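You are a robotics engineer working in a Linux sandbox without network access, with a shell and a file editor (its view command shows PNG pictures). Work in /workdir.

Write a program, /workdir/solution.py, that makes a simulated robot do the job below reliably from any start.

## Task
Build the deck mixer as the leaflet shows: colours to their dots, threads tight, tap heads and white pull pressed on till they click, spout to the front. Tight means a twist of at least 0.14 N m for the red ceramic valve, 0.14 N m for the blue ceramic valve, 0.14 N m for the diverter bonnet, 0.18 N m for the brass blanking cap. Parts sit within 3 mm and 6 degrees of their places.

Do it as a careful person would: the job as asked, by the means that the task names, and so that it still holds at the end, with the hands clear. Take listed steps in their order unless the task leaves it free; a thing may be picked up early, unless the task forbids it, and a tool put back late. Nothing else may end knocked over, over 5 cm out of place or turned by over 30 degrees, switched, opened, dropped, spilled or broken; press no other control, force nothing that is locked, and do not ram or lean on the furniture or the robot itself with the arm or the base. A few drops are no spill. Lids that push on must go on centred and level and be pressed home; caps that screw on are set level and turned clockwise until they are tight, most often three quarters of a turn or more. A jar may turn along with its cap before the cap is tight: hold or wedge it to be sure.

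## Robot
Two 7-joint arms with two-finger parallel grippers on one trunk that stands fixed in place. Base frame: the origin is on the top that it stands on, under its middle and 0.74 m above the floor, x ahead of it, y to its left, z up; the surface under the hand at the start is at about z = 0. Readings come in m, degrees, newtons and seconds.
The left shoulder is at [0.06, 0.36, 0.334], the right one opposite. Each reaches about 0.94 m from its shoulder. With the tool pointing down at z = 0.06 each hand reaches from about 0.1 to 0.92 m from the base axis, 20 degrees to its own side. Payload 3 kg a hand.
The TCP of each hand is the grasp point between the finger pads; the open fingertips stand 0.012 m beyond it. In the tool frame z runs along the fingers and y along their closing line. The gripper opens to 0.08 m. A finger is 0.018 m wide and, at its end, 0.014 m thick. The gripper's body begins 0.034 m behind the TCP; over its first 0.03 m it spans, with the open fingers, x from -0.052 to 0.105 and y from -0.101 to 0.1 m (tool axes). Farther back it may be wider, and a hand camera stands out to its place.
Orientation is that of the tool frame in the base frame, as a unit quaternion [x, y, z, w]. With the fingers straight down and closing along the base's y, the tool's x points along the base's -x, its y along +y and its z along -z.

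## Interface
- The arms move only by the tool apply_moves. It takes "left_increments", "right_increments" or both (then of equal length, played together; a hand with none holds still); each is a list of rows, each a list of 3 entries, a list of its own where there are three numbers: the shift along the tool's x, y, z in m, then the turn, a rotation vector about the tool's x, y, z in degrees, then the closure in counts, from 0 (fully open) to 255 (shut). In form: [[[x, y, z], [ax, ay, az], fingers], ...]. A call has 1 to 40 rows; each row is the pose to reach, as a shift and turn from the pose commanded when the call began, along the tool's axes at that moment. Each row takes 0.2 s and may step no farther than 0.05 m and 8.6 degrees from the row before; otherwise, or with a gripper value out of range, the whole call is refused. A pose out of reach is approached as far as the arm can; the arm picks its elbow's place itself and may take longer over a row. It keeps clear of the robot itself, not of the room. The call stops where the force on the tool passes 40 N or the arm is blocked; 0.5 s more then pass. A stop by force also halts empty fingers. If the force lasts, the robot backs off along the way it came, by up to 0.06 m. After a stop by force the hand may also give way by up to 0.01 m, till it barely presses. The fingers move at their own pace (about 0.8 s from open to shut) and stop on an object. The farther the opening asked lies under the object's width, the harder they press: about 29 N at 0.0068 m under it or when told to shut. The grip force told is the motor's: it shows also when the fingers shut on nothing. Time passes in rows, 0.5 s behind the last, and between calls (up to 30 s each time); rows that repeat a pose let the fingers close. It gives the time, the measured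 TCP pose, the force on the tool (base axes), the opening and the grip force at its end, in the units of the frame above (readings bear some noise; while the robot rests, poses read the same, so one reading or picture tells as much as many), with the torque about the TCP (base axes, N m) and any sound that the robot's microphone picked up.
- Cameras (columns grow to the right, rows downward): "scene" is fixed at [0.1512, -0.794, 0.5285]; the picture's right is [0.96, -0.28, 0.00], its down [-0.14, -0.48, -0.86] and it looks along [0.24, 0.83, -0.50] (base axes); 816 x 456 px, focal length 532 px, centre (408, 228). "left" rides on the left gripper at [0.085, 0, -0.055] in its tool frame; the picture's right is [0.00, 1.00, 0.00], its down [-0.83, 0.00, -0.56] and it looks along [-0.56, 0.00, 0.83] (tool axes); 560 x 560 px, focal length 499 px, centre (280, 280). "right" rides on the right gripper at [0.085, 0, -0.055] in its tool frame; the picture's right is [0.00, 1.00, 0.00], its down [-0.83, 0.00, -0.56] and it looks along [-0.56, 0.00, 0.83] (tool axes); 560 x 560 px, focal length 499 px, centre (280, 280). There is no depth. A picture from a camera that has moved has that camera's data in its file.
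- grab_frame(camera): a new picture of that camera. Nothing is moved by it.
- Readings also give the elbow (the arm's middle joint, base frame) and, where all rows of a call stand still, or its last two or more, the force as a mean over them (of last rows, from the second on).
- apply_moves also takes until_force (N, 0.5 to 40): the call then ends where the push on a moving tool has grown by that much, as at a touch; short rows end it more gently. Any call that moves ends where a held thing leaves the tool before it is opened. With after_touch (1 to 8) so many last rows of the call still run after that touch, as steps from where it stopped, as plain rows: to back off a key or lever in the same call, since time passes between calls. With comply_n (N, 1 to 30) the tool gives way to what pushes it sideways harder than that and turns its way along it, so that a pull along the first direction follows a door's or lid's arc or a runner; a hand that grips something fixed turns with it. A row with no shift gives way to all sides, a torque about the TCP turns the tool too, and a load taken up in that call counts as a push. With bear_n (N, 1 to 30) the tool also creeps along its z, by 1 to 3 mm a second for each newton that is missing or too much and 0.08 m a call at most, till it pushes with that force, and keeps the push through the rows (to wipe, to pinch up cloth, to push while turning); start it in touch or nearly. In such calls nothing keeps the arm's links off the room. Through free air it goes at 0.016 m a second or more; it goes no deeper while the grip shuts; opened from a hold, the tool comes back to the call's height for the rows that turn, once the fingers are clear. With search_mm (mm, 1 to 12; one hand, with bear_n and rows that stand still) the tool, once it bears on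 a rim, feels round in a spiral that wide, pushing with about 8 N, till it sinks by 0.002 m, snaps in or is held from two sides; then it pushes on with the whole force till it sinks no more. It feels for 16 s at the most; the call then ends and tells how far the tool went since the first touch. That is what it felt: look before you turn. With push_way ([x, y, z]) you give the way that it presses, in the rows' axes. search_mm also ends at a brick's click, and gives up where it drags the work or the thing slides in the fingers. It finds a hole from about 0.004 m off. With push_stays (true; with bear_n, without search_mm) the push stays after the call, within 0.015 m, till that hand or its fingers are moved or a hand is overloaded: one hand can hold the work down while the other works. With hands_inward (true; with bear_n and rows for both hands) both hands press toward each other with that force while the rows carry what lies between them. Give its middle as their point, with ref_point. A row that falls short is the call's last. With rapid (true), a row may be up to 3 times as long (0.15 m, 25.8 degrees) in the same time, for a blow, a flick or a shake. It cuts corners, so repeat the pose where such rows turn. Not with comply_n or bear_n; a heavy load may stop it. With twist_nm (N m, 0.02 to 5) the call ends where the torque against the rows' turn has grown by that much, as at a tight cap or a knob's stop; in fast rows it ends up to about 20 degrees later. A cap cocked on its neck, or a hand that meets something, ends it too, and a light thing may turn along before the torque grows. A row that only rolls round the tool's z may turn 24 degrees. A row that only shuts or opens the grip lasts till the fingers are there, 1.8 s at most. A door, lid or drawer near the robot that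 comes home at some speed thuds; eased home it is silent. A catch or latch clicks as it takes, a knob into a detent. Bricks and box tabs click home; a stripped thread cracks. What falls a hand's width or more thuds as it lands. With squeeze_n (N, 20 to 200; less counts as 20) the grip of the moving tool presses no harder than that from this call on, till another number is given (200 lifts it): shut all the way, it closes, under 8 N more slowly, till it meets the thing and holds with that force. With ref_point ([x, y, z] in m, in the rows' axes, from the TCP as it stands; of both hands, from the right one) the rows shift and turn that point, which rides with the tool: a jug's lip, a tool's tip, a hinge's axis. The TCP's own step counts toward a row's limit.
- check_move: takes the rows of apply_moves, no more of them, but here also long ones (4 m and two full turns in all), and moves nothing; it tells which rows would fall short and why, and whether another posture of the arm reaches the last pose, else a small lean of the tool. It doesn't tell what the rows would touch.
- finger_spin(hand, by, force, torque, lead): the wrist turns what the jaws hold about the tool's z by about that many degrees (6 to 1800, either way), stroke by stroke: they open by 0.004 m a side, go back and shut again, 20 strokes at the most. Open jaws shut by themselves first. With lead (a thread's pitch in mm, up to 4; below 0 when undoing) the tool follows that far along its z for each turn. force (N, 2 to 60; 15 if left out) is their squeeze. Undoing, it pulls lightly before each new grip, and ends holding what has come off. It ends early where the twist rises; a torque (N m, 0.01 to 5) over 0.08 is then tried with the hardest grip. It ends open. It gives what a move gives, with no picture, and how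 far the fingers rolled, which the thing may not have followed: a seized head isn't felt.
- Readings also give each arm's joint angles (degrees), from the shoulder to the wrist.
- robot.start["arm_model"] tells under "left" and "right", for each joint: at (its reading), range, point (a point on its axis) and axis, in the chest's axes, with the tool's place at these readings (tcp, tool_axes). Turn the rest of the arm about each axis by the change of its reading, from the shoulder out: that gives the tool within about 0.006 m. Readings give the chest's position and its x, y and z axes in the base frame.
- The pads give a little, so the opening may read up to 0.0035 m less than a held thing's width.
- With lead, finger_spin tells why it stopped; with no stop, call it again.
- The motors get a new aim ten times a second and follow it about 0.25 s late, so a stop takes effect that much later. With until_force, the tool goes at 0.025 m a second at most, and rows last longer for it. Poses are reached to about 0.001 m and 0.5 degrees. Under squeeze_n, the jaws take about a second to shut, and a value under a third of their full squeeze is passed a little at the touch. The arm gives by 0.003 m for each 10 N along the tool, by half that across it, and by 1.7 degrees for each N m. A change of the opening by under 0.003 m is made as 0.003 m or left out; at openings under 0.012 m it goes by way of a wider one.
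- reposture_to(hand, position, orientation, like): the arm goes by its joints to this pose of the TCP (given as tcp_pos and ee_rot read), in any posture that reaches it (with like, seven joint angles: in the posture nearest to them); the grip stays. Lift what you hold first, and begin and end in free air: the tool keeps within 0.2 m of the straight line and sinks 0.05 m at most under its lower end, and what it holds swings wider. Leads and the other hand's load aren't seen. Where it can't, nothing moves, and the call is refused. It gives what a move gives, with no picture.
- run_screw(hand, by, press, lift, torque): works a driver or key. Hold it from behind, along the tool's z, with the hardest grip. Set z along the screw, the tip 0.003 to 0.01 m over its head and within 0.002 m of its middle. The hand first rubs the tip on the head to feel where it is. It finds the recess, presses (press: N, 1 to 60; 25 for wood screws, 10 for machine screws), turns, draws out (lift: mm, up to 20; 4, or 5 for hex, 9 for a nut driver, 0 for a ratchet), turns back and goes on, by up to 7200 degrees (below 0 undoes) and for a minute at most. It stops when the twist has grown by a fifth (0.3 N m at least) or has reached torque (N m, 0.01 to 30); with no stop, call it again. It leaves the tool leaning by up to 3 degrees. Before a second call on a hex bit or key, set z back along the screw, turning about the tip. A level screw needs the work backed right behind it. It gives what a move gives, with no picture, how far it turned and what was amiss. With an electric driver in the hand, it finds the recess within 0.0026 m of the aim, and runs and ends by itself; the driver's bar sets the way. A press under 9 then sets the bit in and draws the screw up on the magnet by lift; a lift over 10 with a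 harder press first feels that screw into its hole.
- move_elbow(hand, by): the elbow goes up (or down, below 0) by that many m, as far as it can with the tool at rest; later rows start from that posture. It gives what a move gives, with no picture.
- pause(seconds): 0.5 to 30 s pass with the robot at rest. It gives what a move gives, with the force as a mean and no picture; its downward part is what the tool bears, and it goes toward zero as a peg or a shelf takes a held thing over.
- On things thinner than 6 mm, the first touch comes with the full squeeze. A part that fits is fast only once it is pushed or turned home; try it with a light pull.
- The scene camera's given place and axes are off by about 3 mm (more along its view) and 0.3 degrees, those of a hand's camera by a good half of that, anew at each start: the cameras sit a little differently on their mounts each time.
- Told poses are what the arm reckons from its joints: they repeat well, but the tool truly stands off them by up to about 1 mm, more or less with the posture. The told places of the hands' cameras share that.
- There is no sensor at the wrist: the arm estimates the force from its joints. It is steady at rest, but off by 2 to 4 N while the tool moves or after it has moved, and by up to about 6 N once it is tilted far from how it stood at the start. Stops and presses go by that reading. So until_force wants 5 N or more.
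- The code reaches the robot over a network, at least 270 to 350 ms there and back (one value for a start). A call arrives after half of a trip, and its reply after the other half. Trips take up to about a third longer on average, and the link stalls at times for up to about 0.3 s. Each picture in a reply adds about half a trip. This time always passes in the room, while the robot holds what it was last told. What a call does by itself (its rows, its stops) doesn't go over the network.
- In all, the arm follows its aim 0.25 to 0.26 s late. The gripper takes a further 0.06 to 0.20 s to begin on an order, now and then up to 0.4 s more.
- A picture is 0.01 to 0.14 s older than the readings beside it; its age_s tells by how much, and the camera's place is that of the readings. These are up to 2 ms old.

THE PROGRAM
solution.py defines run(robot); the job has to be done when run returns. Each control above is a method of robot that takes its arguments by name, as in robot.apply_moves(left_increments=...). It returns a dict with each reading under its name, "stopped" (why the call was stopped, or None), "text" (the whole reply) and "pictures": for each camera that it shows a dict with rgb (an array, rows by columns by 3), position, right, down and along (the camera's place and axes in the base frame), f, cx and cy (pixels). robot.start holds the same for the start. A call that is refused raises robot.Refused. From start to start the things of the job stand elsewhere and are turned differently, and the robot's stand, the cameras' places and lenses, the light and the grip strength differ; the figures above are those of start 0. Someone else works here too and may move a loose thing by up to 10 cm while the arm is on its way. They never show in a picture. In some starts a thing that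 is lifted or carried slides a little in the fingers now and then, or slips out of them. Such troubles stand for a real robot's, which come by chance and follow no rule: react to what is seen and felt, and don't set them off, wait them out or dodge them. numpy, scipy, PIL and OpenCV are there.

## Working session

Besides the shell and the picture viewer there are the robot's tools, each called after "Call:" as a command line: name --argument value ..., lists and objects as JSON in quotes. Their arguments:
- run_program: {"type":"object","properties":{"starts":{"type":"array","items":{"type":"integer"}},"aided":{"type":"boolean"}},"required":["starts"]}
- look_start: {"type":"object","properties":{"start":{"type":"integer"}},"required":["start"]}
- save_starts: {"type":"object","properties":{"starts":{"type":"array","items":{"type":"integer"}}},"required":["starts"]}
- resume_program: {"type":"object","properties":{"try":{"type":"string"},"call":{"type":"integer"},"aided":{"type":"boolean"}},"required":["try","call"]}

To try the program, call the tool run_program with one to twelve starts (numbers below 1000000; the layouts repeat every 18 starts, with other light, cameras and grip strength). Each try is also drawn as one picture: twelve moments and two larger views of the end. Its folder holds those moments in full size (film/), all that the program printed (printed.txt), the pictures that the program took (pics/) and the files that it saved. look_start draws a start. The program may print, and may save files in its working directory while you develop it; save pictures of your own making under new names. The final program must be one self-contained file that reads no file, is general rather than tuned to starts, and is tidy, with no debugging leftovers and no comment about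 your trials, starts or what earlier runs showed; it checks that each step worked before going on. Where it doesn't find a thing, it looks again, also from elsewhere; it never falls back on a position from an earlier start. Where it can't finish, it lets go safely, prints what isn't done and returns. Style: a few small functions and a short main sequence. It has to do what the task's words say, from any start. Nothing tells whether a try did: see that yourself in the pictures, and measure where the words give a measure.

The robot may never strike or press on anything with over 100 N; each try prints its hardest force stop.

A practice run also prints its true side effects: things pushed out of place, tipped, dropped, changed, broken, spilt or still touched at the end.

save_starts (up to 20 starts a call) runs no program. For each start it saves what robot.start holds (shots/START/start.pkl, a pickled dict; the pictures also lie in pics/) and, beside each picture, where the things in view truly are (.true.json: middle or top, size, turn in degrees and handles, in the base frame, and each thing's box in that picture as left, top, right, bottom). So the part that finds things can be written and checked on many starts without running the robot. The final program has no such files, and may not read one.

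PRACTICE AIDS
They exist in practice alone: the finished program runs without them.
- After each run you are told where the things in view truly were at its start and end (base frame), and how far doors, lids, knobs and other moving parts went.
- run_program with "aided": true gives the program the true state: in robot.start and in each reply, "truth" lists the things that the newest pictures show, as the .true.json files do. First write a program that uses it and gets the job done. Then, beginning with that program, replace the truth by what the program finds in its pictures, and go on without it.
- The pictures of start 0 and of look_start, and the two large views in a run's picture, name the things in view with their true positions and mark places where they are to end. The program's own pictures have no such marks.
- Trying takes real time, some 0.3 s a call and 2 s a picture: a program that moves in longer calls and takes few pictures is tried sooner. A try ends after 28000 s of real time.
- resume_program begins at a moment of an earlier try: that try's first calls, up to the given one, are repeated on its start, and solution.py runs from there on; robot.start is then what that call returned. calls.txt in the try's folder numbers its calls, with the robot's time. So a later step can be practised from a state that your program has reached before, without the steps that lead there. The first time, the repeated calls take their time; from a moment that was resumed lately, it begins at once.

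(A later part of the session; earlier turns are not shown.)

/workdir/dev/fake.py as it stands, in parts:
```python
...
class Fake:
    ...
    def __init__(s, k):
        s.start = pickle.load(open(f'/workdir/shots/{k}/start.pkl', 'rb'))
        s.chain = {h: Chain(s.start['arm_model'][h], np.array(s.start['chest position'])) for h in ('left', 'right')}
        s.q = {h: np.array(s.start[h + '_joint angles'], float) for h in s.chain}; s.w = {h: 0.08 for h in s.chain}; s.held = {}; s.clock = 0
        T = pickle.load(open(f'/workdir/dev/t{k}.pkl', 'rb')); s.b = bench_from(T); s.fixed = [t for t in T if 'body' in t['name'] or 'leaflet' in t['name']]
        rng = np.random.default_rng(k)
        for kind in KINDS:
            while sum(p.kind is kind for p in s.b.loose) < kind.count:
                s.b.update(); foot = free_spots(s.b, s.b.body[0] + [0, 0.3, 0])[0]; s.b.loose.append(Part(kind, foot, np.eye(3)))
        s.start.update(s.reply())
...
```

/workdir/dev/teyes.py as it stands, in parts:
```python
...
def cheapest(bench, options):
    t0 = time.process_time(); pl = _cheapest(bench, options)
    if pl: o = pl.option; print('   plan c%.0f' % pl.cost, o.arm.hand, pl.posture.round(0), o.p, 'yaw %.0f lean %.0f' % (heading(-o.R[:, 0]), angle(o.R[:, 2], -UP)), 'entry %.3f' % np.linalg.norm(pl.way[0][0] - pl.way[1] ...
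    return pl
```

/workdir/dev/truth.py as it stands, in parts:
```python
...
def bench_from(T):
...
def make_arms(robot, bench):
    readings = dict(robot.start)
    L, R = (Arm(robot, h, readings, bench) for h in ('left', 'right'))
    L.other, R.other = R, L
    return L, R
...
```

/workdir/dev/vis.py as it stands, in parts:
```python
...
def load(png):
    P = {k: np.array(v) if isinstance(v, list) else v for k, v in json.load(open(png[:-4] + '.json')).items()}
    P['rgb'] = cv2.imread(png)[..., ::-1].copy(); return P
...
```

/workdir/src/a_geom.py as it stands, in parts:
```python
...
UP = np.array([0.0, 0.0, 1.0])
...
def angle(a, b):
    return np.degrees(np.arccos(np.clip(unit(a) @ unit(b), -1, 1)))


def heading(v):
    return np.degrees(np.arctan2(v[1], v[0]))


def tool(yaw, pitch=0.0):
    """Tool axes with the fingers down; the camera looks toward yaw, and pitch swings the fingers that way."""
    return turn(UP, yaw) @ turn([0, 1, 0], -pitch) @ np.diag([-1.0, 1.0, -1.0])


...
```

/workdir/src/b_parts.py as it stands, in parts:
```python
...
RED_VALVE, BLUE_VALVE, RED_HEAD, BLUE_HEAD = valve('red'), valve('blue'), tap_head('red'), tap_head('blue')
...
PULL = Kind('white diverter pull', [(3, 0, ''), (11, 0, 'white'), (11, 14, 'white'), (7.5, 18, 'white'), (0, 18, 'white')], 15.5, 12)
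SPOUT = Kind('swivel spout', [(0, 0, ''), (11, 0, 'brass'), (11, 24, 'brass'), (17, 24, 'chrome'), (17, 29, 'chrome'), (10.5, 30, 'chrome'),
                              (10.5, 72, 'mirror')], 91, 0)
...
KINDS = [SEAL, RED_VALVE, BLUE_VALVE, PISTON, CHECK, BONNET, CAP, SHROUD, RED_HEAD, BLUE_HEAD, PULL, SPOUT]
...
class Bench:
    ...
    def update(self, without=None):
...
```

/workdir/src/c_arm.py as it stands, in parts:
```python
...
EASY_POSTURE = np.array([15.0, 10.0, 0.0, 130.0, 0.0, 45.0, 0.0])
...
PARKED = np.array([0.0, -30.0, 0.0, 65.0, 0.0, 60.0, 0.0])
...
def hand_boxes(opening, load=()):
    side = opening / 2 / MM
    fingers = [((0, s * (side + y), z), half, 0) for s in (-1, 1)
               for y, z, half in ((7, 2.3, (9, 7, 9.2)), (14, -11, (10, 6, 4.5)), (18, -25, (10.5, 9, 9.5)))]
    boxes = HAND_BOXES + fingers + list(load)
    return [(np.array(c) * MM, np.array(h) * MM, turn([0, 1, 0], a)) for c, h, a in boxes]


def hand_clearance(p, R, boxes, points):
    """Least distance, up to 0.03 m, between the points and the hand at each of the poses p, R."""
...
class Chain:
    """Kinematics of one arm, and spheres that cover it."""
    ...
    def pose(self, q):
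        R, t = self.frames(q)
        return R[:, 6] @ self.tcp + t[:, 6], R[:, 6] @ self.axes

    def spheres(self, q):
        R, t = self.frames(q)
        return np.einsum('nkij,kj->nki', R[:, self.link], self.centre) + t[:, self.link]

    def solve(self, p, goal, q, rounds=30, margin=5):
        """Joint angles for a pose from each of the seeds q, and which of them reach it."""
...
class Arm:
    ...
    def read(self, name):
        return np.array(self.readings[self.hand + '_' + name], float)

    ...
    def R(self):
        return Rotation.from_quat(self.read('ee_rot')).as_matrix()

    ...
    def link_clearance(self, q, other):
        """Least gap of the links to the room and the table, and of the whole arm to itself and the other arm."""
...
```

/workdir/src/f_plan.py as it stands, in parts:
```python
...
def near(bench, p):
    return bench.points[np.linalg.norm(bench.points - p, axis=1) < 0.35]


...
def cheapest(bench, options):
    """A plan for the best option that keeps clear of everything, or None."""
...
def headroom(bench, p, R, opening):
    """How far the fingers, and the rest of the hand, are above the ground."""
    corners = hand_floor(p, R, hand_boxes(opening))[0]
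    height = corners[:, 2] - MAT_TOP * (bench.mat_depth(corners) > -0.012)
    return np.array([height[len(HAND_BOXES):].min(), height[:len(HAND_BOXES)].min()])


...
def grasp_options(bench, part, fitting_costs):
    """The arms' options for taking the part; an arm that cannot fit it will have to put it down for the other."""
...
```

```bash
cd /workdir && cat runs/024_*/printed.txt | grep -c " ok "; cat runs/024_*/printed.txt | grep "^\[" | grep -v " ok " | head -70;  cat runs/024_start8/printed.txt | grep " ok " | head -30
```

```text
327
[ 55. -28.  27. 148.  -0.  15.  16.] [ 58. -32.  35. 147.  15.  28.  22.] it found no way there; nothing  0.068
[ 55. -28.  27. 148.  -0.  15.  16.] [ 58. -21.  36. 142. -23.   2.  22.] it found no way there; nothing  0.054
[ 24. -40.  36. 125.   1. -28.  11.] [ 32. -36.  48. 121. -29. -28.  24.] it found no way there; nothing  0.074
[  4. -27.   3. 141.   1.  65.   6.] [  46.  -25.   32.  132. -113.   19.   17.] ok [-0.  0.  0. -0.  0. -0. -0.] 0.082
[  46.  -25.   32.  132. -113.   18.   17.] [ 40. -29.  32. 125. -71.   8.  28.] ok [-1. -0.  1.  0.  2. -1. -2.] 0.073
[ 39. -29.  32. 125. -69.   8.  26.] [  16.  -26.   46.  132. -129.   32.   62.] ok [-1. -0.  1. -0. -0. -1.  1.] 0.075
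[  15.  -26.   47.  132. -129.   32.   63.] [  25.  -24.   40.  129. -109.   30.   47.] ok [ 1.  0. -1.  0. -1.  0.  0.] 0.149
[  26.  -23.   39.  129. -110.   30.   47.] [ 37. -28.  37. 128. -99.  20.  59.] ok [-1. -0.  1.  0. -0. -1.  1.] 0.094
[ 36. -28.  38. 128. -99.  19.  59.] [ 16. -38.  27. 126. -71.   5.  26.] ok [-1. -0.  1.  0.  1. -0.  0.] 0.095
[ 15. -39.  27. 126. -71.   4.  26.] [ 24. -36.  19. 131. -40.   4.  23.] ok [-0. -0.  0. -0.  0.  0. -0.] 0.155
[ 24. -36.  20. 131. -40.   4.  23.] [ 30. -40.   3. 119.  22. -21.  60.] ok [ 0. -0.  0. -0.  2.  0. -2.] 0.159
[ 30. -40.   3. 119.  24. -21.  58.] [ 53. -13.  33. 133. 125. -24.  64.] ok [ 2.  0. -1.  1. -2. -0.  3.] 0.114
[ 55. -13.  32. 134. 122. -24.  67.] [ 49. -12.  31. 130. 151. -28.  47.] ok [ 1.  0. -1.  0. -1. -0.  1.] 0.113
[ 50. -12.  31. 130. 150. -28.  49.] [ 40.  -9.  42. 133. 139. -25.  52.] ok [-1.  0.  1. -0.  1. -0. -1.] 0.124
[ 39.  -9.  43. 132. 140. -26.  52.] [ 42. -11.  31. 129. 120. -13.  62.] ok [ 2.  0. -2. -1.  2. -0. -2.] 0.123
[ 44. -11.  29. 129. 122. -14.  60.] [ 48. -14.  24. 130. 127. -26.  41.] ok [ 3.  0. -2.  1. -2. -1.  2.] 0.162
[ 51. -14.  22. 130. 124. -26.  44.] [ 48. -16.  10. 125. 134. -24.  48.] ok [-1. -0.  1.  0. -0.  0.  0.] 0.181
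[ 47. -16.  11. 125. 134. -23.  48.] [ 42. -16.  22. 121. 112. -13.  39.] ok [ 4.  1. -3. -0. -0. -1. -1.] 0.185
[ 46. -16.  19. 121. 111. -14.  38.] [ 37. -34.  22. 111.   7. -12.  46.] ok [  1.   1.   3.  -2.  23.   0. -23.] 0.154
[ 38. -34.  25. 109.  30. -12.  23.] [ 34. -23.  37. 113.   2.   6.  59.] ok [-0. -0.  1.  0.  1. -0. -1.] 0.056
[ 33. -23.  38. 114.   3.   5.  58.] [ 54. -23.  22. 141. -34.  16.   7.] ok [-1. -0.  1.  0.  1. -0. -1.] 0.053
[ 52. -23.  23. 141. -33.  16.   6.] [ 54. -32.  21. 140. -68.  13.  -6.] ok [-1. -0.  1.  0.  1. -0. -0.] 0.085
[ 53. -32.  22. 140. -68.  12.  -6.] [ 59. -31.  26. 138. -35.   7.   2.] ok [-0. -0.  0.  0.  1. -0. -0.] 0.074
[ 58. -31.  26. 138. -34.   6.   1.] [ 57. -32.  24. 144. -11.  17.  14.] ok [ 1.  0. -1.  0.  0. -0. -0.] 0.074
[ 58. -32.  24. 144. -11.  17.  14.] [ 55. -28.  26. 148.  -1.  15.  17.] ok [-0. -0.  0.  0.  1. -0. -0.] 0.076
[ 55. -28.  27. 148.  -0.  15.  16.] [ 55. -25.  30. 154. -30.  25.  29.] ok [-0. -0.  1. -0. -0.  0. -0.] 0.067
[ 54. -26.  30. 154. -30.  25.  29.] [ 35. -38.  -7. 155. -24.  28. -28.] ok [ 0. -0. -0. -0.  0. -0. -0.] 0.094
[ 36. -38.  -7. 155. -24.  28. -28.] [ 26. -36.  18. 148. -49.  13. -11.] ok [-1. -0.  1. -0.  0. -0.  0.] 0.111
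[ 25. -36.  19. 148. -49.  13. -11.] [ 31. -37.  28. 145. -60.   9.   6.] ok [-1. -0.  1.  0.  1. -0. -0.] 0.112
[ 31. -37.  29. 145. -60.   8.   5.] [ 25. -37.  20. 148. -75.   8.  17.] ok [-1. -0.  0.  0.  2. -0. -2.] 0.102
[ 25. -37.  20. 148. -74.   8.  16.] [  33.  -35.   16.  143. -139.   -1.   24.] ok [ 2.  0. -2.  1.  4.  1. -6.] 0.102
[  35.  -35.   14.  144. -134.    0.   19.] [  29.  -33.   10.  144. -133.  -14.   14.] ok [ 0. -0.  0. -0. -1.  0.  2.] 0.125
[  29.  -33.   11.  143. -134.  -14.   15.] [  26.  -18.    1.  155. -150.    8.   36.] ok [ 3. -0. -3.  0.  0.  0. -1.] 0.107
```

```bash
cd /workdir && ls runs/024_* && wc -l runs/024_*/printed.txt; tail -3 runs/024_start26/printed.txt 2>/dev/null; ps aux | head -20
```

```text
runs/024_start26:
pics
printed.txt
solution.py

runs/024_start44:
calls.txt
film
film.png
hops.pkl
pics
printed.txt
solution.py

runs/024_start62:
pics
printed.txt
solution.py

runs/024_start8:
calls.txt
film
film.png
hops.pkl
pics
printed.txt
solution.py

runs/024_start80:
calls.txt
film
film.png
hops.pkl
pics
printed.txt
solution.py

runs/024_start98:
pics
printed.txt
solution.py
    0 runs/024_start26/printed.txt
  110 runs/024_start44/printed.txt
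    0 runs/024_start62/printed.txt
  110 runs/024_start8/printed.txt
  110 runs/024_start80/printed.txt
    0 runs/024_start98/printed.txt
  330 total
USER       PID %CPU %MEM    VSZ   RSS TTY      STAT START   TIME COMMAND
root         1  0.2  0.3  65116 13280 ?        S<Ll 07:40   1:43 /process_api --firecracker-init --addr 0.0.0.0:2024 --max-ws-buffer-size 32768 --block-local-connections --log-vsock-port 5002 --control-vsock-port 5001 --listen-vsock-port 2024 --tcp-readiness-only --auth-required
root         2  0.0  0.0      0     0 ?        S    07:40   0:00 [kthreadd]
root         3  0.0  0.0      0     0 ?        S    07:40   0:00 [pool_workqueue_release]
root         4  0.0  0.0      0     0 ?        I<   07:40   0:00 [kworker/R-rcu_gp]
root         5  0.0  0.0      0     0 ?        I<   07:40   0:00 [kworker/R-sync_wq]
root         6  0.0  0.0      0     0 ?        I<   07:40   0:00 [kworker/R-kvfree_rcu_reclaim]
root         7  0.0  0.0      0     0 ?        I<   07:40   0:00 [kworker/R-slub_flushwq]
root         8  0.0  0.0      0     0 ?        I<   07:40   0:00 [kworker/R-netns]
root        10  0.0  0.0      0     0 ?        I<   07:40   0:00 [kworker/0:0H-kblockd]
root        13  0.0  0.0      0     0 ?        I<   07:40   0:00 [kworker/R-mm_percpu_wq]
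root        14  0.0  0.0      0     0 ?        S    07:40   0:00 [ksoftirqd/0]
root        15  0.0  0.0      0     0 ?        I    07:40   0:01 [rcu_preempt]
root        16  0.0  0.0      0     0 ?        S    07:40   0:00 [rcu_exp_par_gp_kthread_worker/0]
root        17  0.0  0.0      0     0 ?        S    07:40   0:00 [rcu_exp_gp_kthread_worker]
root        18  0.0  0.0      0     0 ?        S    07:40   0:00 [migration/0]
root        19  0.0  0.0      0     0 ?        I<   07:40   0:00 [kworker/R-vmap_drain]
root        20  0.0  0.0      0     0 ?        I<   07:40   0:00 [kworker/R-vmap_drain_helpers]
root        21  0.0  0.0      0     0 ?        S    07:40   0:00 [cpuhp/0]
root        22  0.0  0.0      0     0 ?        S    07:40   0:00 [cpuhp/1]
```

```bash
cd /workdir && cat >> dev/truth.py <<'E'
import signal, sys
def _alarm(*a): raise SystemExit('watchdog')
def watchdog(seconds):
    signal.signal(signal.SIGALRM, _alarm); signal.alarm(seconds)
E
cat > dev/o8.py <<'E'
for f in ('src/a_geom.py','src/b_parts.py','src/c_arm.py','src/f_plan.py','dev/truth.py'): exec(open(f).read())
np.set_printoptions(precision=3, suppress=True, linewidth=200)
class Rb: pass
rb=Rb(); rb.start=pickle.load(open('shots/8/start.pkl','rb')); b=bench_from(pickle.load(open('dev/t8.pkl','rb'))); L,R=make_arms(rb,b)
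rows=[]
for s in (8,44,80): rows+=[(a,g,r=='ok') for a,g,_,r,_ in pickle.load(open(f'runs/024_start{s}/hops.pkl','rb'))[1]]
rows+=[(np.array(a),np.array(g,float),False) for a,g in [([-28.6,7.2,41.3,162.1,158.5,-13.4,18.4],[2,-9,12,164,159,-21,18]),([-7,-10.3,38.1,150.8,147.9,-20.7,23.7],[14,-7,26,150,99,-4,34]),([1.6,-14.3,25.8,147.1,158,-26.8,9.3],[21,-9,16,148,105,-8,25]),([27,-18,8.1,147.6,104.2,-8.5,22.3],[43,-9,3,148,53,11,39])]]
def feat(a,g):
    p,Rt=R.chain.pose(np.array([a,g])); S=R.chain.spheres(g)[0]; O=L.chain.spheres(PARKED)[0]
    d=(np.linalg.norm(S[:,None]-O,axis=2)-R.chain.radius[:,None]-L.chain.radius).min()
    return np.r_[p[0],p[1],angle(Rt[0][:,2],-UP),angle(Rt[1][:,2],-UP),d,(np.linalg.norm(S[:,:2],axis=1)-R.chain.radius).min()]
F=np.array([feat(a,g) for a,g,_ in rows]); ok=np.array([r[2] for r in rows])
print(F[~ok]); print(np.percentile(F[ok],[0,5,50,95,100],axis=0))
i=np.argsort(F[:,4])[::-1][:25]; print(np.c_[F[i],ok[i]])
E
timeout 100 python3 dev/o8.py
```

```text
[[  0.141   0.147   0.424   0.04    0.128   0.399  44.204  33.423   0.089  -0.043]
 [  0.141   0.147   0.424  -0.016   0.201   0.448  44.204  55.271   0.075  -0.041]
 [  0.154   0.103   0.846  -0.089   0.187   0.751 114.201 101.034   0.083  -0.056]
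 [  0.254  -0.345   0.077   0.273  -0.372   0.139   0.131  10.544   0.462   0.236]
 [  0.393  -0.276   0.204   0.471  -0.156   0.231  25.972  36.326   0.388   0.221]
 [  0.393  -0.276   0.244   0.489  -0.183   0.26   26.056  39.803   0.408   0.23 ]
 [  0.502  -0.192   0.338   0.443  -0.018   0.276  49.177  35.159   0.315   0.213]]
[[  0.053  -0.966   0.231   0.053  -0.967   0.231   0.042  17.715   0.037  -0.038]
 [  0.152  -0.836   0.271   0.152  -0.836   0.271  35.929  36.809   0.1     0.005]
 [  0.415  -0.067   0.488   0.411  -0.064   0.489  63.861  63.944   0.374   0.208]
 [  0.542   0.195   0.758   0.542   0.194   0.758  95.736  95.759   0.474   0.252]
 [  0.56    0.275   0.999   0.56    0.274   0.998 122.421 122.209   0.488   0.263]]
[[  0.458   0.194   0.497   0.237   0.274   0.461  49.585  46.31    0.092   0.044   1.   ]
 [  0.377   0.217   0.492   0.262   0.264   0.491  39.534  45.893   0.116   0.049   1.   ]
 [  0.237   0.275   0.461   0.253   0.26    0.542  46.368  67.91    0.092   0.101   1.   ]
 [  0.227   0.216   0.558   0.182   0.246   0.594  68.88   80.226   0.112   0.066   1.   ]
 [  0.513   0.152   0.434   0.386   0.237   0.377  41.755  40.329   0.158   0.142   1.   ]
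 [  0.216   0.103   0.814   0.132   0.236   0.636  96.214  81.633   0.059  -0.03    1.   ]
 [  0.437   0.201   0.412   0.397   0.228   0.544  52.143  55.095   0.224   0.139   1.   ]
 [  0.259   0.188   0.534   0.12    0.224   0.513  64.328  57.008   0.079  -0.018   1.   ]
 [  0.198   0.046   0.957   0.182   0.223   0.746 113.449  79.71    0.067  -0.027   1.   ]
 [  0.197   0.178   0.24    0.345   0.218   0.642  40.736  77.012   0.199   0.088   1.   ]
 [  0.154   0.103   0.846   0.227   0.217   0.558 114.201  68.799   0.13    0.053   1.   ]
 [  0.253   0.26    0.542   0.377   0.217   0.492  67.879  39.244   0.201   0.116   1.   ]
 [  0.223   0.17    0.521   0.161   0.211   0.541  78.749  79.827   0.101  -0.01    1.   ]
 [  0.395   0.167   0.363   0.436   0.201   0.412  27.845  52.258   0.213   0.19    1.   ]
 [  0.141   0.147   0.424  -0.016   0.201   0.448  44.204  55.271   0.075  -0.041   0.   ]
 [  0.142   0.194   0.515   0.14    0.201   0.625  82.32   79.736   0.085  -0.033   1.   ]
 [  0.306   0.163   0.531   0.165   0.198   0.564  88.734  84.793   0.104  -0.026   1.   ]
 [  0.122   0.163   0.592   0.179   0.195   0.618  80.738  80.824   0.106  -0.018   1.   ]
 [  0.46   -0.312   0.361   0.142   0.194   0.515   0.096  82.543   0.092  -0.038   1.   ]
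 [  0.515   0.109   0.413   0.458   0.193   0.497  40.162  49.502   0.269   0.164   1.   ]
 [  0.133   0.236   0.636   0.203   0.192   0.628  81.681  80.42    0.1     0.044   1.   ]
 [  0.378   0.169   0.682   0.078   0.189   0.721  74.641  89.453   0.067  -0.012   1.   ]
 [  0.515  -0.075   0.503   0.259   0.187   0.535  66.648  64.091   0.161   0.021   1.   ]
 [  0.154   0.103   0.846  -0.089   0.187   0.751 114.201 101.034   0.083  -0.056   0.   ]
 [  0.145   0.154   0.52    0.053   0.179   0.565  68.474  66.829   0.083  -0.028   1.   ]]
```

```bash
cd /workdir && cat > dev/o9.py <<'E'
for f in ('src/a_geom.py','src/b_parts.py','src/c_arm.py','src/f_plan.py','dev/truth.py'): exec(open(f).read())
np.set_printoptions(precision=3, suppress=True, linewidth=200)
import sys
_init=Chain.__init__
def init(s,*a):
    _init(s,*a); s.low[5]=0; s.low[4]=-125; s.high[4]=125
Chain.__init__=init
for k in range(int(sys.argv[1]),18,2):
    class Rb: pass
    rb=Rb(); rb.start=pickle.load(open(f'shots/{k}/start.pkl','rb'))
    b=bench_from(pickle.load(open(f'dev/t{k}.pkl','rb'))); L,R=make_arms(rb,b)
    for part in sorted(b.loose,key=lambda p:KINDS.index(p.kind)):
        t0=time.process_time(); b.loose.remove(part); b.update()
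        if min(np.hypot(part.foot[0]-.06,abs(part.foot[1])-.36),9)>0.27: continue
        pl=cheapest(b,grasp_options(b,part,{L:1,R:1}))
        if pl is None: print(k,part.kind.name,part.foot,'NONE'); continue
        o=pl.option
        if pl.cost>100: print(k,part.kind.name[:8],part.foot[:2],'T%.0f'%part.tilt,'c%.0f'%pl.cost,o.arm.hand[0],pl.posture.round(0),'yaw %.0f lean %.0f'%(heading(-o.R[:,0]),angle(o.R[:,2],-UP)),o.back,'%.0fs'%(time.process_time()-t0))
E
export OMP_NUM_THREADS=1; (timeout 500 python3 dev/o9.py 0 > /tmp/o0 2>&1 & timeout 500 python3 dev/o9.py 1 > /tmp/o1 2>&1; wait); cat /tmp/o0 /tmp/o1 | sort -n
```

```text
0 blue cer [0.194 0.277] T90 c405 l [  7.  10.  -6. 161.  25.  57.   4.] yaw 26 lean 48 0.06 1s
0 blue tap [ 0.248 -0.356] T0 c203 l [  33.   81.   75.   70.  -77.   80. -110.] yaw 150 lean 0 0.06 1s
1 blue cer [0.115 0.163] T90 c473 r [  7.  58.  62. 133. -91.  26.  18.] yaw 118 lean 24 0.06 4s
1 blue tap [ 0.264 -0.402] T0 c270 l [ 42.  80.  70.  54. -70.  80. -42.] yaw -135 lean 0 0.06 5s
2 blue cer [0.199 0.161] T113 c419 l [ 42.  12.   0. 155.  21.  54.   8.] yaw -16 lean 42 0.06 1s
3 black se [ 0.19  -0.576] T0 c242 r [-61.   9.   2. 155.   0.  49.   1.] yaw -60 lean 32 0.06 7s
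3 blue tap [ 0.255 -0.515] T0 c263 r [-64.  10.   7. 154.  25.  55.  12.] yaw -90 lean 42 0.06 5s
4 blue cer [0.165 0.288] T90 c1076 l [ 21.  10.   6. 161.  -3.  57.   1.] yaw -30 lean 48 0.06 14s
4 blue tap head [ 0.205 -0.365  0.006] NONE
5 red cera [ 0.273 -0.397] T90 c496 r [-26.  15.   6. 152.   9.  60.   5.] yaw -33 lean 48 0.06 3s
6 black se [0.123 0.235] T0 c637 l [ 31.   7.  36. 166. -11.  51.   3.] yaw -75 lean 42 0.06 10s
6 blue tap [ 0.205 -0.265] T0 c192 l [ 47.  37.  29. 108. -26.  42. -29.] yaw -120 lean 0 0.06 1s
6 chrome s [0.201 0.267] T0 c181 r [ 44.  37.  33. 107. -28.  44. -27.] yaw 120 lean 0 0.06 2s
7 blue cer [0.262 0.205] T90 c461 r [ 68.  30.   2. 123.   4.  16. -16.] yaw 82 lean 12 0.06 1s
7 blue tap [ 0.255 -0.365] T0 c194 l [  40.   75.   60.   65.  -62.   71. -114.] yaw 150 lean 0 0.036 1s
7 chrome s [0.185 0.196] T0 c230 r [ 74.  25.   3. 123.  -2.  32. -26.] yaw 105 lean 0 0.06 3s
7 red cera [ 0.32  -0.424] T90 c556 r [-32.  12. -11. 159.  50.  55.   7.] yaw -97 lean 48 0.06 4s
8 blue tap [ 0.255 -0.415] T0 c388 l [ 54.  67.  32.  58. -22.  56. -56.] yaw -135 lean 12 0.06 7s
8 red cera [ 0.255 -0.345] T0 c137 l [ 32.  79.  71.  74. -73.  75. -63.] yaw -165 lean 0 0.036 1s
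9 blue tap [ 0.255 -0.515] T0 c265 r [-49.  10.  -7. 153.  28.  57.  10.] yaw -90 lean 42 0.06 6s
10 black se [ 0.227 -0.489] T0 c253 r [-34.  12.  -0. 153.  -4.  56.  -1.] yaw -30 lean 42 0.06 7s
10 blue tap [ 0.255 -0.415] T0 c389 l [ 54.  67.  33.  58. -22.  57. -56.] yaw -135 lean 12 0.06 7s
10 red cera [ 0.255 -0.345] T0 c139 l [ 32.  78.  70.  74. -72.  74. -78.] yaw -180 lean 0 0.036 1s
11 blue cer [0.234 0.156] T90 c369 r [66. 43. -1. 92. 13. 73. 17.] yaw 42 lean 30 0.06 0s
11 blue tap [ 0.255 -0.465] T0 c284 r [-36.   6. -15. 161.  34.  54.   9.] yaw -90 lean 42 0.06 7s
12 black se [0.164 0.127] T0 c218 r [ 76.  19.   2. 137.  -1.  24. -86.] yaw 165 lean 0 0.06 1s
12 blue cer [0.214 0.284] T90 c723 r [ 34.  49.  39. 107.  15.  29.  82.] yaw -34 lean 36 0.06 14s
12 blue tap head [ 0.205 -0.365  0.006] NONE
12 red cera [ 0.205 -0.295] T0 c375 l [ 41.  43.  35.  99. -15.  46. -85.] yaw -165 lean 12 0.06 9s
13 black se [ 0.174 -0.58 ] T0 c252 r [-39.   9. -22. 155.   3.  49.  -4.] yaw -60 lean 32 0.06 8s
13 blue tap [ 0.255 -0.515] T0 c265 r [-45.  10. -11. 153.  29.  57.   9.] yaw -90 lean 42 0.06 6s
14 blue cer [0.251 0.398] T90 c268 l [-27.  12. -14. 157.  32.  59.   5.] yaw 75 lean 48 0.06 0s
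14 chrome s [0.19  0.274] T0 c361 r [ 63.  38.   5. 107.  58.  48.  51.] yaw -30 lean 42 0.06 13s
15 blue cer [0.221 0.23 ] T90 c512 r [ 43.  41.  30. 107. -12.  38. -88.] yaw 164 lean 12 0.06 7s
15 blue tap [ 0.244 -0.424] T0 c488 r [-43.   2.  -3. 167.  37.  50.   9.] yaw -90 lean 42 0.06 7s
15 red cera [ 0.243 -0.354] T0 c236 l [ 33.  83.  77.  71. -79.  80. -63.] yaw -165 lean 0 0.036 3s
16 black se [ 0.187 -0.579] T0 c244 r [-58.   9.  -2. 154.   0.  49.  -0.] yaw -60 lean 32 0.06 7s
16 blue tap [ 0.255 -0.515] T0 c264 r [-60.  10.   4. 154.  26.  56.  11.] yaw -90 lean 42 0.06 6s
16 red cera [ 0.255 -0.445] T0 c332 r [ 78.  52. -93. 167.  68.  74. -22.] yaw -60 lean 22 0.06 8s
17 blue cer [0.219 0.184] T90 c420 l [ 34.  11.   3. 155.  16.  56.   7.] yaw -17 lean 42 0.06 2s
17 blue tap [ 0.252 -0.427] T0 c410 r [-51.   3.   5. 166.  37.  50.  10.] yaw -90 lean 42 0.06 7s
17 red cera [ 0.251 -0.357] T0 c201 l [ 34.  80.  71.  69. -73.  77. -65.] yaw -165 lean 0 0.036 1s
```

```bash
cd /workdir && cat > dev/o10.py <<'E'
for f in ('src/a_geom.py','src/b_parts.py','src/c_arm.py','src/f_plan.py','dev/truth.py'): exec(open(f).read())
np.set_printoptions(precision=3, suppress=True, linewidth=200)
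k=4
class Rb: pass
rb=Rb(); rb.start=pickle.load(open(f'shots/{k}/start.pkl','rb'))
b=bench_from(pickle.load(open(f'dev/t{k}.pkl','rb'))); L,R=make_arms(rb,b)
b.loose=[p for p in b.loose if p.kind in (BLUE_HEAD,SPOUT,PULL)]; part=[p for p in b.loose if p.kind is BLUE_HEAD][0]; b.update(without=part)
print([(p.kind.name,p.foot) for p in b.loose])
rng=np.random.default_rng(0); res=[]
for a in ((L,),(R,))[int(sys.argv[1])]:
  for yaw in range(-180,180,10):
    for pitch in range(-45,40,5):
        Rt=tool(yaw,pitch); p=part.foot+UP*0.024
        g=hand_clearance([p-Rt[:,2]*s for s in (0,0.012,0.024,0.036)],[Rt]*4,hand_boxes(0.054),near(b,p)).min()
        if g<0.001 or headroom(b,p,Rt,0.054)[1]<0.003: continue
        seeds=EASY_POSTURE+rng.uniform(-1,1,(40,7))*[90,70,130,45,150,60,130]
        q,ok=a.chain.solve(p,Rt,seeds); q=q[ok]
        if not len(q): continue
        c=a.link_clearance(q,PARKED); i=c.argmax(); res.append((c[i],g,a.hand,yaw,pitch,q[i].round(0)))
for r in sorted(res,key=lambda r:-r[0])[:22]: print('%.3f %.3f'%r[:2],*r[2:])
E
export OMP_NUM_THREADS=1; (timeout 300 python3 dev/o10.py 0 > /tmp/o0 2>&1 & timeout 300 python3 dev/o10.py 1 > /tmp/o1 2>&1; wait); cat /tmp/o0 /tmp/o1
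```

```text
[('swivel spout', array([ 0.39 , -0.35 ,  0.006])), ('blue tap head', array([ 0.205, -0.365,  0.006])), ('white diverter pull', array([0.385, 0.24 , 0.006]))]
0.008 0.006 left 170 20 [  44.   83.   61.   59.  -47.   72. -100.]
0.002 0.002 left 160 20 [  46.   87.   68.   52.  -54.   80. -110.]
0.001 0.006 left 170 15 [-141.  -94. -100.   61.  -74.   80.  -93.]
0.001 0.012 left 160 15 [-138.  -94.  -99.   57.  -74.   83. -103.]
-0.004 0.018 left 160 10 [  48.   74.   49.   64.  -44.   66. -107.]
-0.004 0.004 left 150 15 [-136.  -94.  -99.   53.  -74.   87. -114.]
-0.005 0.011 left 150 10 [-139.  -94.  -98.   60.  -80.   84. -110.]
-0.005 0.004 left 170 10 [-142.  -94.  -99.   64.  -80.   80.  -89.]
-0.005 0.006 left -150 20 [ 29.  94.  77.  76. -75.  63. -50.]
-0.006 0.005 left -150 15 [ 35.  81.  62.  76. -60.  56. -52.]
-0.007 0.004 left -150 10 [ 40.  75.  54.  75. -54.  55. -51.]
-0.007 0.017 left 150 5 [-141.  -94.  -98.   65.  -85.   82. -107.]
-0.009 0.003 left -150 5 [ 39.  80.  62.  72. -66.  64. -47.]
-0.010 0.017 left 160 5 [-141.  -90. -105.   66.  -79.   77.  -97.]
-0.010 0.003 left -140 20 [-121.  -57. -159.   84.    2.   34.  -71.]
-0.010 0.003 left 40 -20 [-122.  -57. -158.   84.    0.   34.  109.]
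-0.011 0.003 left 170 5 [-127.  -66. -144.   70.  -35.   57.  -97.]
-0.012 0.011 left -140 15 [ 67.  56.  13.  82.   6.  37. -71.]
-0.012 0.009 left 40 -15 [ 62.  57.  19.  82.  -3.  37. 114.]
-0.012 0.024 left 150 0 [-124.  -64. -147.   73.  -37.   54. -114.]
-0.014 0.002 left -150 0 [ 39.  84.  69.  70. -77.  72. -44.]
-0.016 0.016 left 160 0 [-126.  -66. -143.   72.  -41.   55. -103.]
[('swivel spout', array([ 0.39 , -0.35 ,  0.006])), ('blue tap head', array([ 0.205, -0.365,  0.006])), ('white diverter pull', array([0.385, 0.24 , 0.006]))]
0.008 0.006 right 170 20 [-47.  36.  52. 161. 124. -28.  71.]
0.002 0.002 right 160 20 [ 131.  -35. -130.  160.  130.  -25.   71.]
0.001 0.006 right 170 15 [-48.  33.  58. 167. 112. -24.  87.]
0.001 0.012 right 160 15 [-56.  35.  62. 168. 108. -26.  98.]
-0.004 0.018 right 160 10 [-30.  20.  43. 169. 123.  -9.  90.]
-0.004 0.004 right 150 15 [-60.  35.  63. 169. 108. -24. 106.]
-0.005 0.011 right 150 10 [-34.  19.  44. 169. 124.  -8.  96.]
-0.005 0.004 right 170 10 [-26.  20.  41. 169. 122. -10.  83.]
-0.005 0.006 right -150 20 [ 159.  -31. -137.  163.  119.  -27.   53.]
-0.006 0.005 right -150 15 [-16.  25.  40. 167. 116. -19.  58.]
-0.007 0.004 right -150 10 [  6.  17.  19. 169. 125.  -8.  50.]
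-0.007 0.017 right 150 5 [ -6.  14.  19. 168. 142.  -2.  80.]
-0.009 0.003 right -150 5 [ 21.  15.   1. 169. 140.  -2.  32.]
-0.010 0.017 right 160 5 [ -3.  15.  17. 169. 140.  -2.  74.]
-0.010 0.003 right 40 -20 [-125.  -34.  127.  161. -134.  -20.   97.]
-0.010 0.003 right -140 20 [-128.  -32.  132.  159. -140.  -19.  -75.]
-0.011 0.003 right 170 5 [  -7.   16.   -7.  165. -158.   -4.  -26.]
-0.012 0.009 right 40 -15 [  -7.   23.   35.  169.  113.  -18. -124.]
-0.012 0.011 right -140 15 [ -7.  23.  35. 169. 113. -18.  56.]
-0.012 0.024 right 150 0 [ 17.  13.  -4. 169. 156.   2.  67.]
-0.014 0.002 right -150 0 [ 17.  13.  -4. 169. 156.   2.   7.]
-0.016 0.016 right 160 0 [ -21.   13.    4.  169. -156.    2.  -21.]
```

```bash
cd /workdir; ls; ls src dev runs; wc -l src/*.py dev/truth.py dev/teyes.py dev/e13.py dev/e14.py dev/fake.py; cat src/a_geom.py src/b_parts.py
```

```text
dev
pics
runs
shots
solution.py
src
start0
dev:
aid.py
build.sh
e1.py
e10.py
e11.py
e12.py
e13.py
e14.py
e15.py
e2.py
e3.py
e4.py
e5.py
e6.py
e7.py
e8.py
e9.py
fake.py
job0.py
kin0.py
lib0.py
lst.py
m1.py
m2.py
mont.py
o1.py
o10.py
o2.py
o3.py
o4.py
o5.py
o6.py
o7.py
o8.py
o9.py
t0.pkl
t1.pkl
t10.pkl
t11.pkl
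t12.pkl
t13.pkl
t14.pkl
t15.pkl
t16.pkl
t17.pkl
t2.pkl
t3.pkl
t4.pkl
t5.pkl
t6.pkl
t7.pkl
t8.pkl
t9.pkl
teyes.py
truth.py
vis.py

runs:
002_start12
003_start0
004_start0
005_start12
006_start8
007_start8
008_start12
008_start3
009_start10
010_start10
011_start10
012_start8
013_start8
014_start8
015_start8
016_start8
017_start0
018_start14
019_start14
020_start10
021_start10
022_start10
023_start26
023_start8
024_start26
024_start44
024_start62
024_start8
024_start80
024_start98

src:
a_geom.py
b_parts.py
c_arm.py
f_plan.py
g_work.py
   53 src/a_geom.py
  117 src/b_parts.py
  304 src/c_arm.py
  108 src/f_plan.py
  137 src/g_work.py
   43 dev/truth.py
   76 dev/teyes.py
   59 dev/e13.py
   62 dev/e14.py
   62 dev/fake.py
 1021 total
from collections import namedtuple

import cv2
import numpy as np
from scipy.ndimage import map_coordinates
from scipy.sparse.csgraph import dijkstra
from scipy.spatial import cKDTree
from scipy.spatial.transform import Rotation

MM = 0.001
UP = np.array([0.0, 0.0, 1.0])


class Trouble(Exception):
    """A step did not work out; the caller may look again and retry."""


# ------------------------------------------------------------------ geometry

def unit(v):
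    return v / (np.linalg.norm(v, axis=-1, keepdims=True) + 1e-12)


def turn(axis, degrees):
    return Rotation.from_rotvec(unit(np.array(axis, float)) * degrees, degrees=True).as_matrix()


def angle(a, b):
    return np.degrees(np.arccos(np.clip(unit(a) @ unit(b), -1, 1)))


def heading(v):
    return np.degrees(np.arctan2(v[1], v[0]))


def tool(yaw, pitch=0.0):
    """Tool axes with the fingers down; the camera looks toward yaw, and pitch swings the fingers that way."""
    return turn(UP, yaw) @ turn([0, 1, 0], -pitch) @ np.diag([-1.0, 1.0, -1.0])


def frame(axis):
    """A rotation whose z is the given axis."""
    x = unit(np.cross([0.0, 1.0, 0.0] if abs(axis[1]) < 0.9 else [1.0, 0.0, 0.0], axis))
    return np.c_[x, np.cross(axis, x), axis]


def lattice(*ranges):
    return np.stack(np.meshgrid(*ranges, indexing='ij'), -1).reshape(-1, len(ranges))


def ring(radius, height, count):
    a = np.linspace(0, 2 * np.pi, count, endpoint=False)
    return np.c_[radius * np.cos(a), radius * np.sin(a), np.full(count, height)]


# ------------------------------------------------------------------ the parts

class Kind:
    """A sort of part. Its outline runs from the foot up as (radius, height, material up to that corner), in mm."""

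    def __init__(self, name, outline, grip, side_grip, count=1):
        self.name, self.outline, self.count = name, outline, count
        self.grip, self.side_grip = grip * MM, side_grip * MM  # TCP heights for taking it standing, and lying
        self.corners = np.array([corner[:2] for corner in outline], float) * MM
        self.radius, self.height = self.corners.max(0)
        self.width = 2 * np.interp(self.grip - 0.009, self.corners[:, 1], self.corners[:, 0])
        self.points = np.concatenate([ring(r, z, int(r / 0.0007) + 1) for a, b in zip(self.corners, self.corners[1:])
                                      for r, z in np.linspace(a, b, int(np.linalg.norm(b - a) / 0.005) + 2)])


def valve(colour):
    return Kind(f'{colour} ceramic valve', [(0, 0, ''), (11, 0, 'brass'), (11, 6, 'brass'), (14.5, 6, 'brass'), (14.5, 20, 'brass'), (9, 20, 'brass'),
                 (9, 32, colour), (4, 32, colour), (4, 45, 'brass'), (0, 45, 'brass')], 35, 21)


def tap_head(colour):
    return Kind(f'{colour} tap head', [(0, 0, ''), (20, 0, 'chrome'), (20, 23, 'mirror'), (18, 26, 'chrome'), (15, 26, 'chrome'), (0, 26, colour)], 22, 16)


SEAL = Kind('black seat seal', [(5, 0, ''), (11, 0, 'black'), (11, 10, 'black'), (5, 10, 'black')], 17, 8, 2)
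RED_VALVE, BLUE_VALVE, RED_HEAD, BLUE_HEAD = valve('red'), valve('blue'), tap_head('red'), tap_head('blue')
PISTON = Kind('diverter piston', [(0, 0, ''), (8, 0, 'brass'), (8, 3.5, 'brass'), (8, 6.5, 'black'), (8, 12, 'brass'), (4.25, 12, 'brass'),
                                  (4.25, 35, 'brass'), (2.75, 35, 'brass'), (2.75, 43, 'brass'), (0, 43, 'brass')], 34, 28)
CHECK = Kind('green check valve', [(0, 0, ''), (7.2, 0, 'green'), (7.2, 10.5, 'green'), (7.2, 13.5, 'black'), (7.2, 24, 'green'), (0, 24, 'green')], 28, 17)
BONNET = Kind('diverter bonnet', [(14, 0, ''), (18, 0, 'chrome'), (18, 16, 'mirror'), (4.5, 16, 'chrome')], 17, 12)
CAP = Kind('brass blanking cap', [(13.5, 0, ''), (17, 0, 'brass'), (17, 21, 'brass'), (0, 21, 'brass')], 20, 14)
SHROUD = Kind('chrome shroud', [(20, 0, ''), (23, 0, 'chrome'), (23, 33, 'mirror'), (19, 37, 'chrome'), (10, 37, 'chrome')], 33, 22, 2)
PULL = Kind('white diverter pull', [(3, 0, ''), (11, 0, 'white'), (11, 14, 'white'), (7.5, 18, 'white'), (0, 18, 'white')], 15.5, 12)
SPOUT = Kind('swivel spout', [(0, 0, ''), (11, 0, 'brass'), (11, 24, 'brass'), (17, 24, 'chrome'), (17, 29, 'chrome'), (10.5, 30, 'chrome'),
                              (10.5, 72, 'mirror')], 91, 0)
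# The spout's tube goes on from its riser in an arch toward its -x.
ARCH = np.array([(-35 + 35 * np.cos(a), 0, 72 + 35 * np.sin(a)) for a in np.linspace(0, np.pi / 2, 10)]
                + [(x, 0, 107) for x in range(-42, -84, -7)]
                + [(-83 - 15 * np.sin(a), 0, 92 + 15 * np.cos(a)) for a in np.linspace(0, np.pi / 2, 5)]
                + [(-98, 0, z) for z in (86, 80, 74)]) * MM
TUBE_RADIUS = 0.0105
SPOUT.points = np.concatenate([SPOUT.points] + [ARCH + TUBE_RADIUS * d for d in unit(lattice(*[(-1, 0, 1)] * 3))])
KINDS = [SEAL, RED_VALVE, BLUE_VALVE, PISTON, CHECK, BONNET, CAP, SHROUD, RED_HEAD, BLUE_HEAD, PULL, SPOUT]

# The mixer body, in mm about its central boss, with x to the rear and y toward the red dot.
DECK = 36
HOT, COLD, MIDDLE, DIVERTER, OUTLET = (0, 100), (0, -100), (0, 0), (42, 36), (42, -36)
BOSSES = [(HOT, 19, 52), (COLD, 19, 52), (MIDDLE, 18, 61), (DIVERTER, 14, 54), (OUTLET, 13, 54)]
MAT_HALF, MAT_TOP = np.array([0.14, 0.35]), 0.006


class Part:
    """One part, and where it is: its foot and its axes."""

    def __init__(self, kind, foot, axes):
        self.kind, self.foot, self.axes = kind, np.array(foot, float), axes

    @property
    def axis(self):
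        return self.axes[:, 2]

    @property
    def tilt(self):
        return angle(self.axis, UP)

    @property
    def middle(self):
        return self.foot + self.axis * self.kind.height / 2

    @property
    def points(self):
        return self.foot + self.kind.points @ self.axes.T

    def seen_from(self, p, R):
        return Part(self.kind, R.T @ (self.foot - p), R.T @ self.axes)

    def carried_by(self, p, R):
        return Part(self.kind, p + R @ self.foot, R @ self.axes)


class Bench:
    """What is known of the things on the bench, and a cloud of points that the arms keep away from."""

    def __init__(self):
        self.loose, self.fitted = [], []  # fitted parts are kept in the body's frame
        self.body = self.mat = self.leaflet = self.holder = None  # each a place and axes
        self.update()

    def on_body(self, site, height=0.0):
        return self.body[0] + self.body[1] @ np.r_[site, height] * MM

    def mat_depth(self, points):
        """How far inside the mat's edge the points lie."""
        return (MAT_HALF - np.abs((points - self.mat[0]) @ self.mat[1])[..., :2]).min(-1)

    def ground(self, points):
        return MAT_TOP * (self.mat_depth(points) > 0)

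    def update(self, without=None):
        clouds = [lattice(np.arange(-0.13, 0.08, 0.02), [-0.04, 0, 0.04], np.arange(0, 0.11, 0.02))]  # the clamp
        clouds += [part.points for part in self.loose if part is not without]
        if self.leaflet:
            rise, across = lattice(np.linspace(0, 1, 25), np.linspace(-0.21, 0.21, 35)).T
            clouds.append(self.leaflet[0] + np.c_[0.134 * rise, across, 0.265 * rise] @ self.leaflet[1].T)
        else:
            clouds.append(lattice(np.arange(0.46, 0.7, 0.03), np.arange(-0.5, 0.5, 0.03), [0.1, 0.265]))
        if self.body:
            deck = lattice(np.arange(-32, 69, 5), np.arange(-135, 136, 5), [20, DECK])
            own = [deck[(deck[:, 0] < 34) | (np.abs(deck[:, 1]) <= 60)] * MM] + [part.points for part in self.fitted]
            own += [ring(r * MM, z * MM, 28) + np.r_[site, 0] * MM for site, r, top in BOSSES for z in (top - 7, top)]
            clouds.append(self.body[0] + np.concatenate(own) @ self.body[1].T)
        if self.holder is not None:
            clouds += [self.holder + ring(0.018, z, 24) for z in (0.01, 0.024)]
        self.points = np.concatenate(clouds)
        self.tree = cKDTree(self.points)
```

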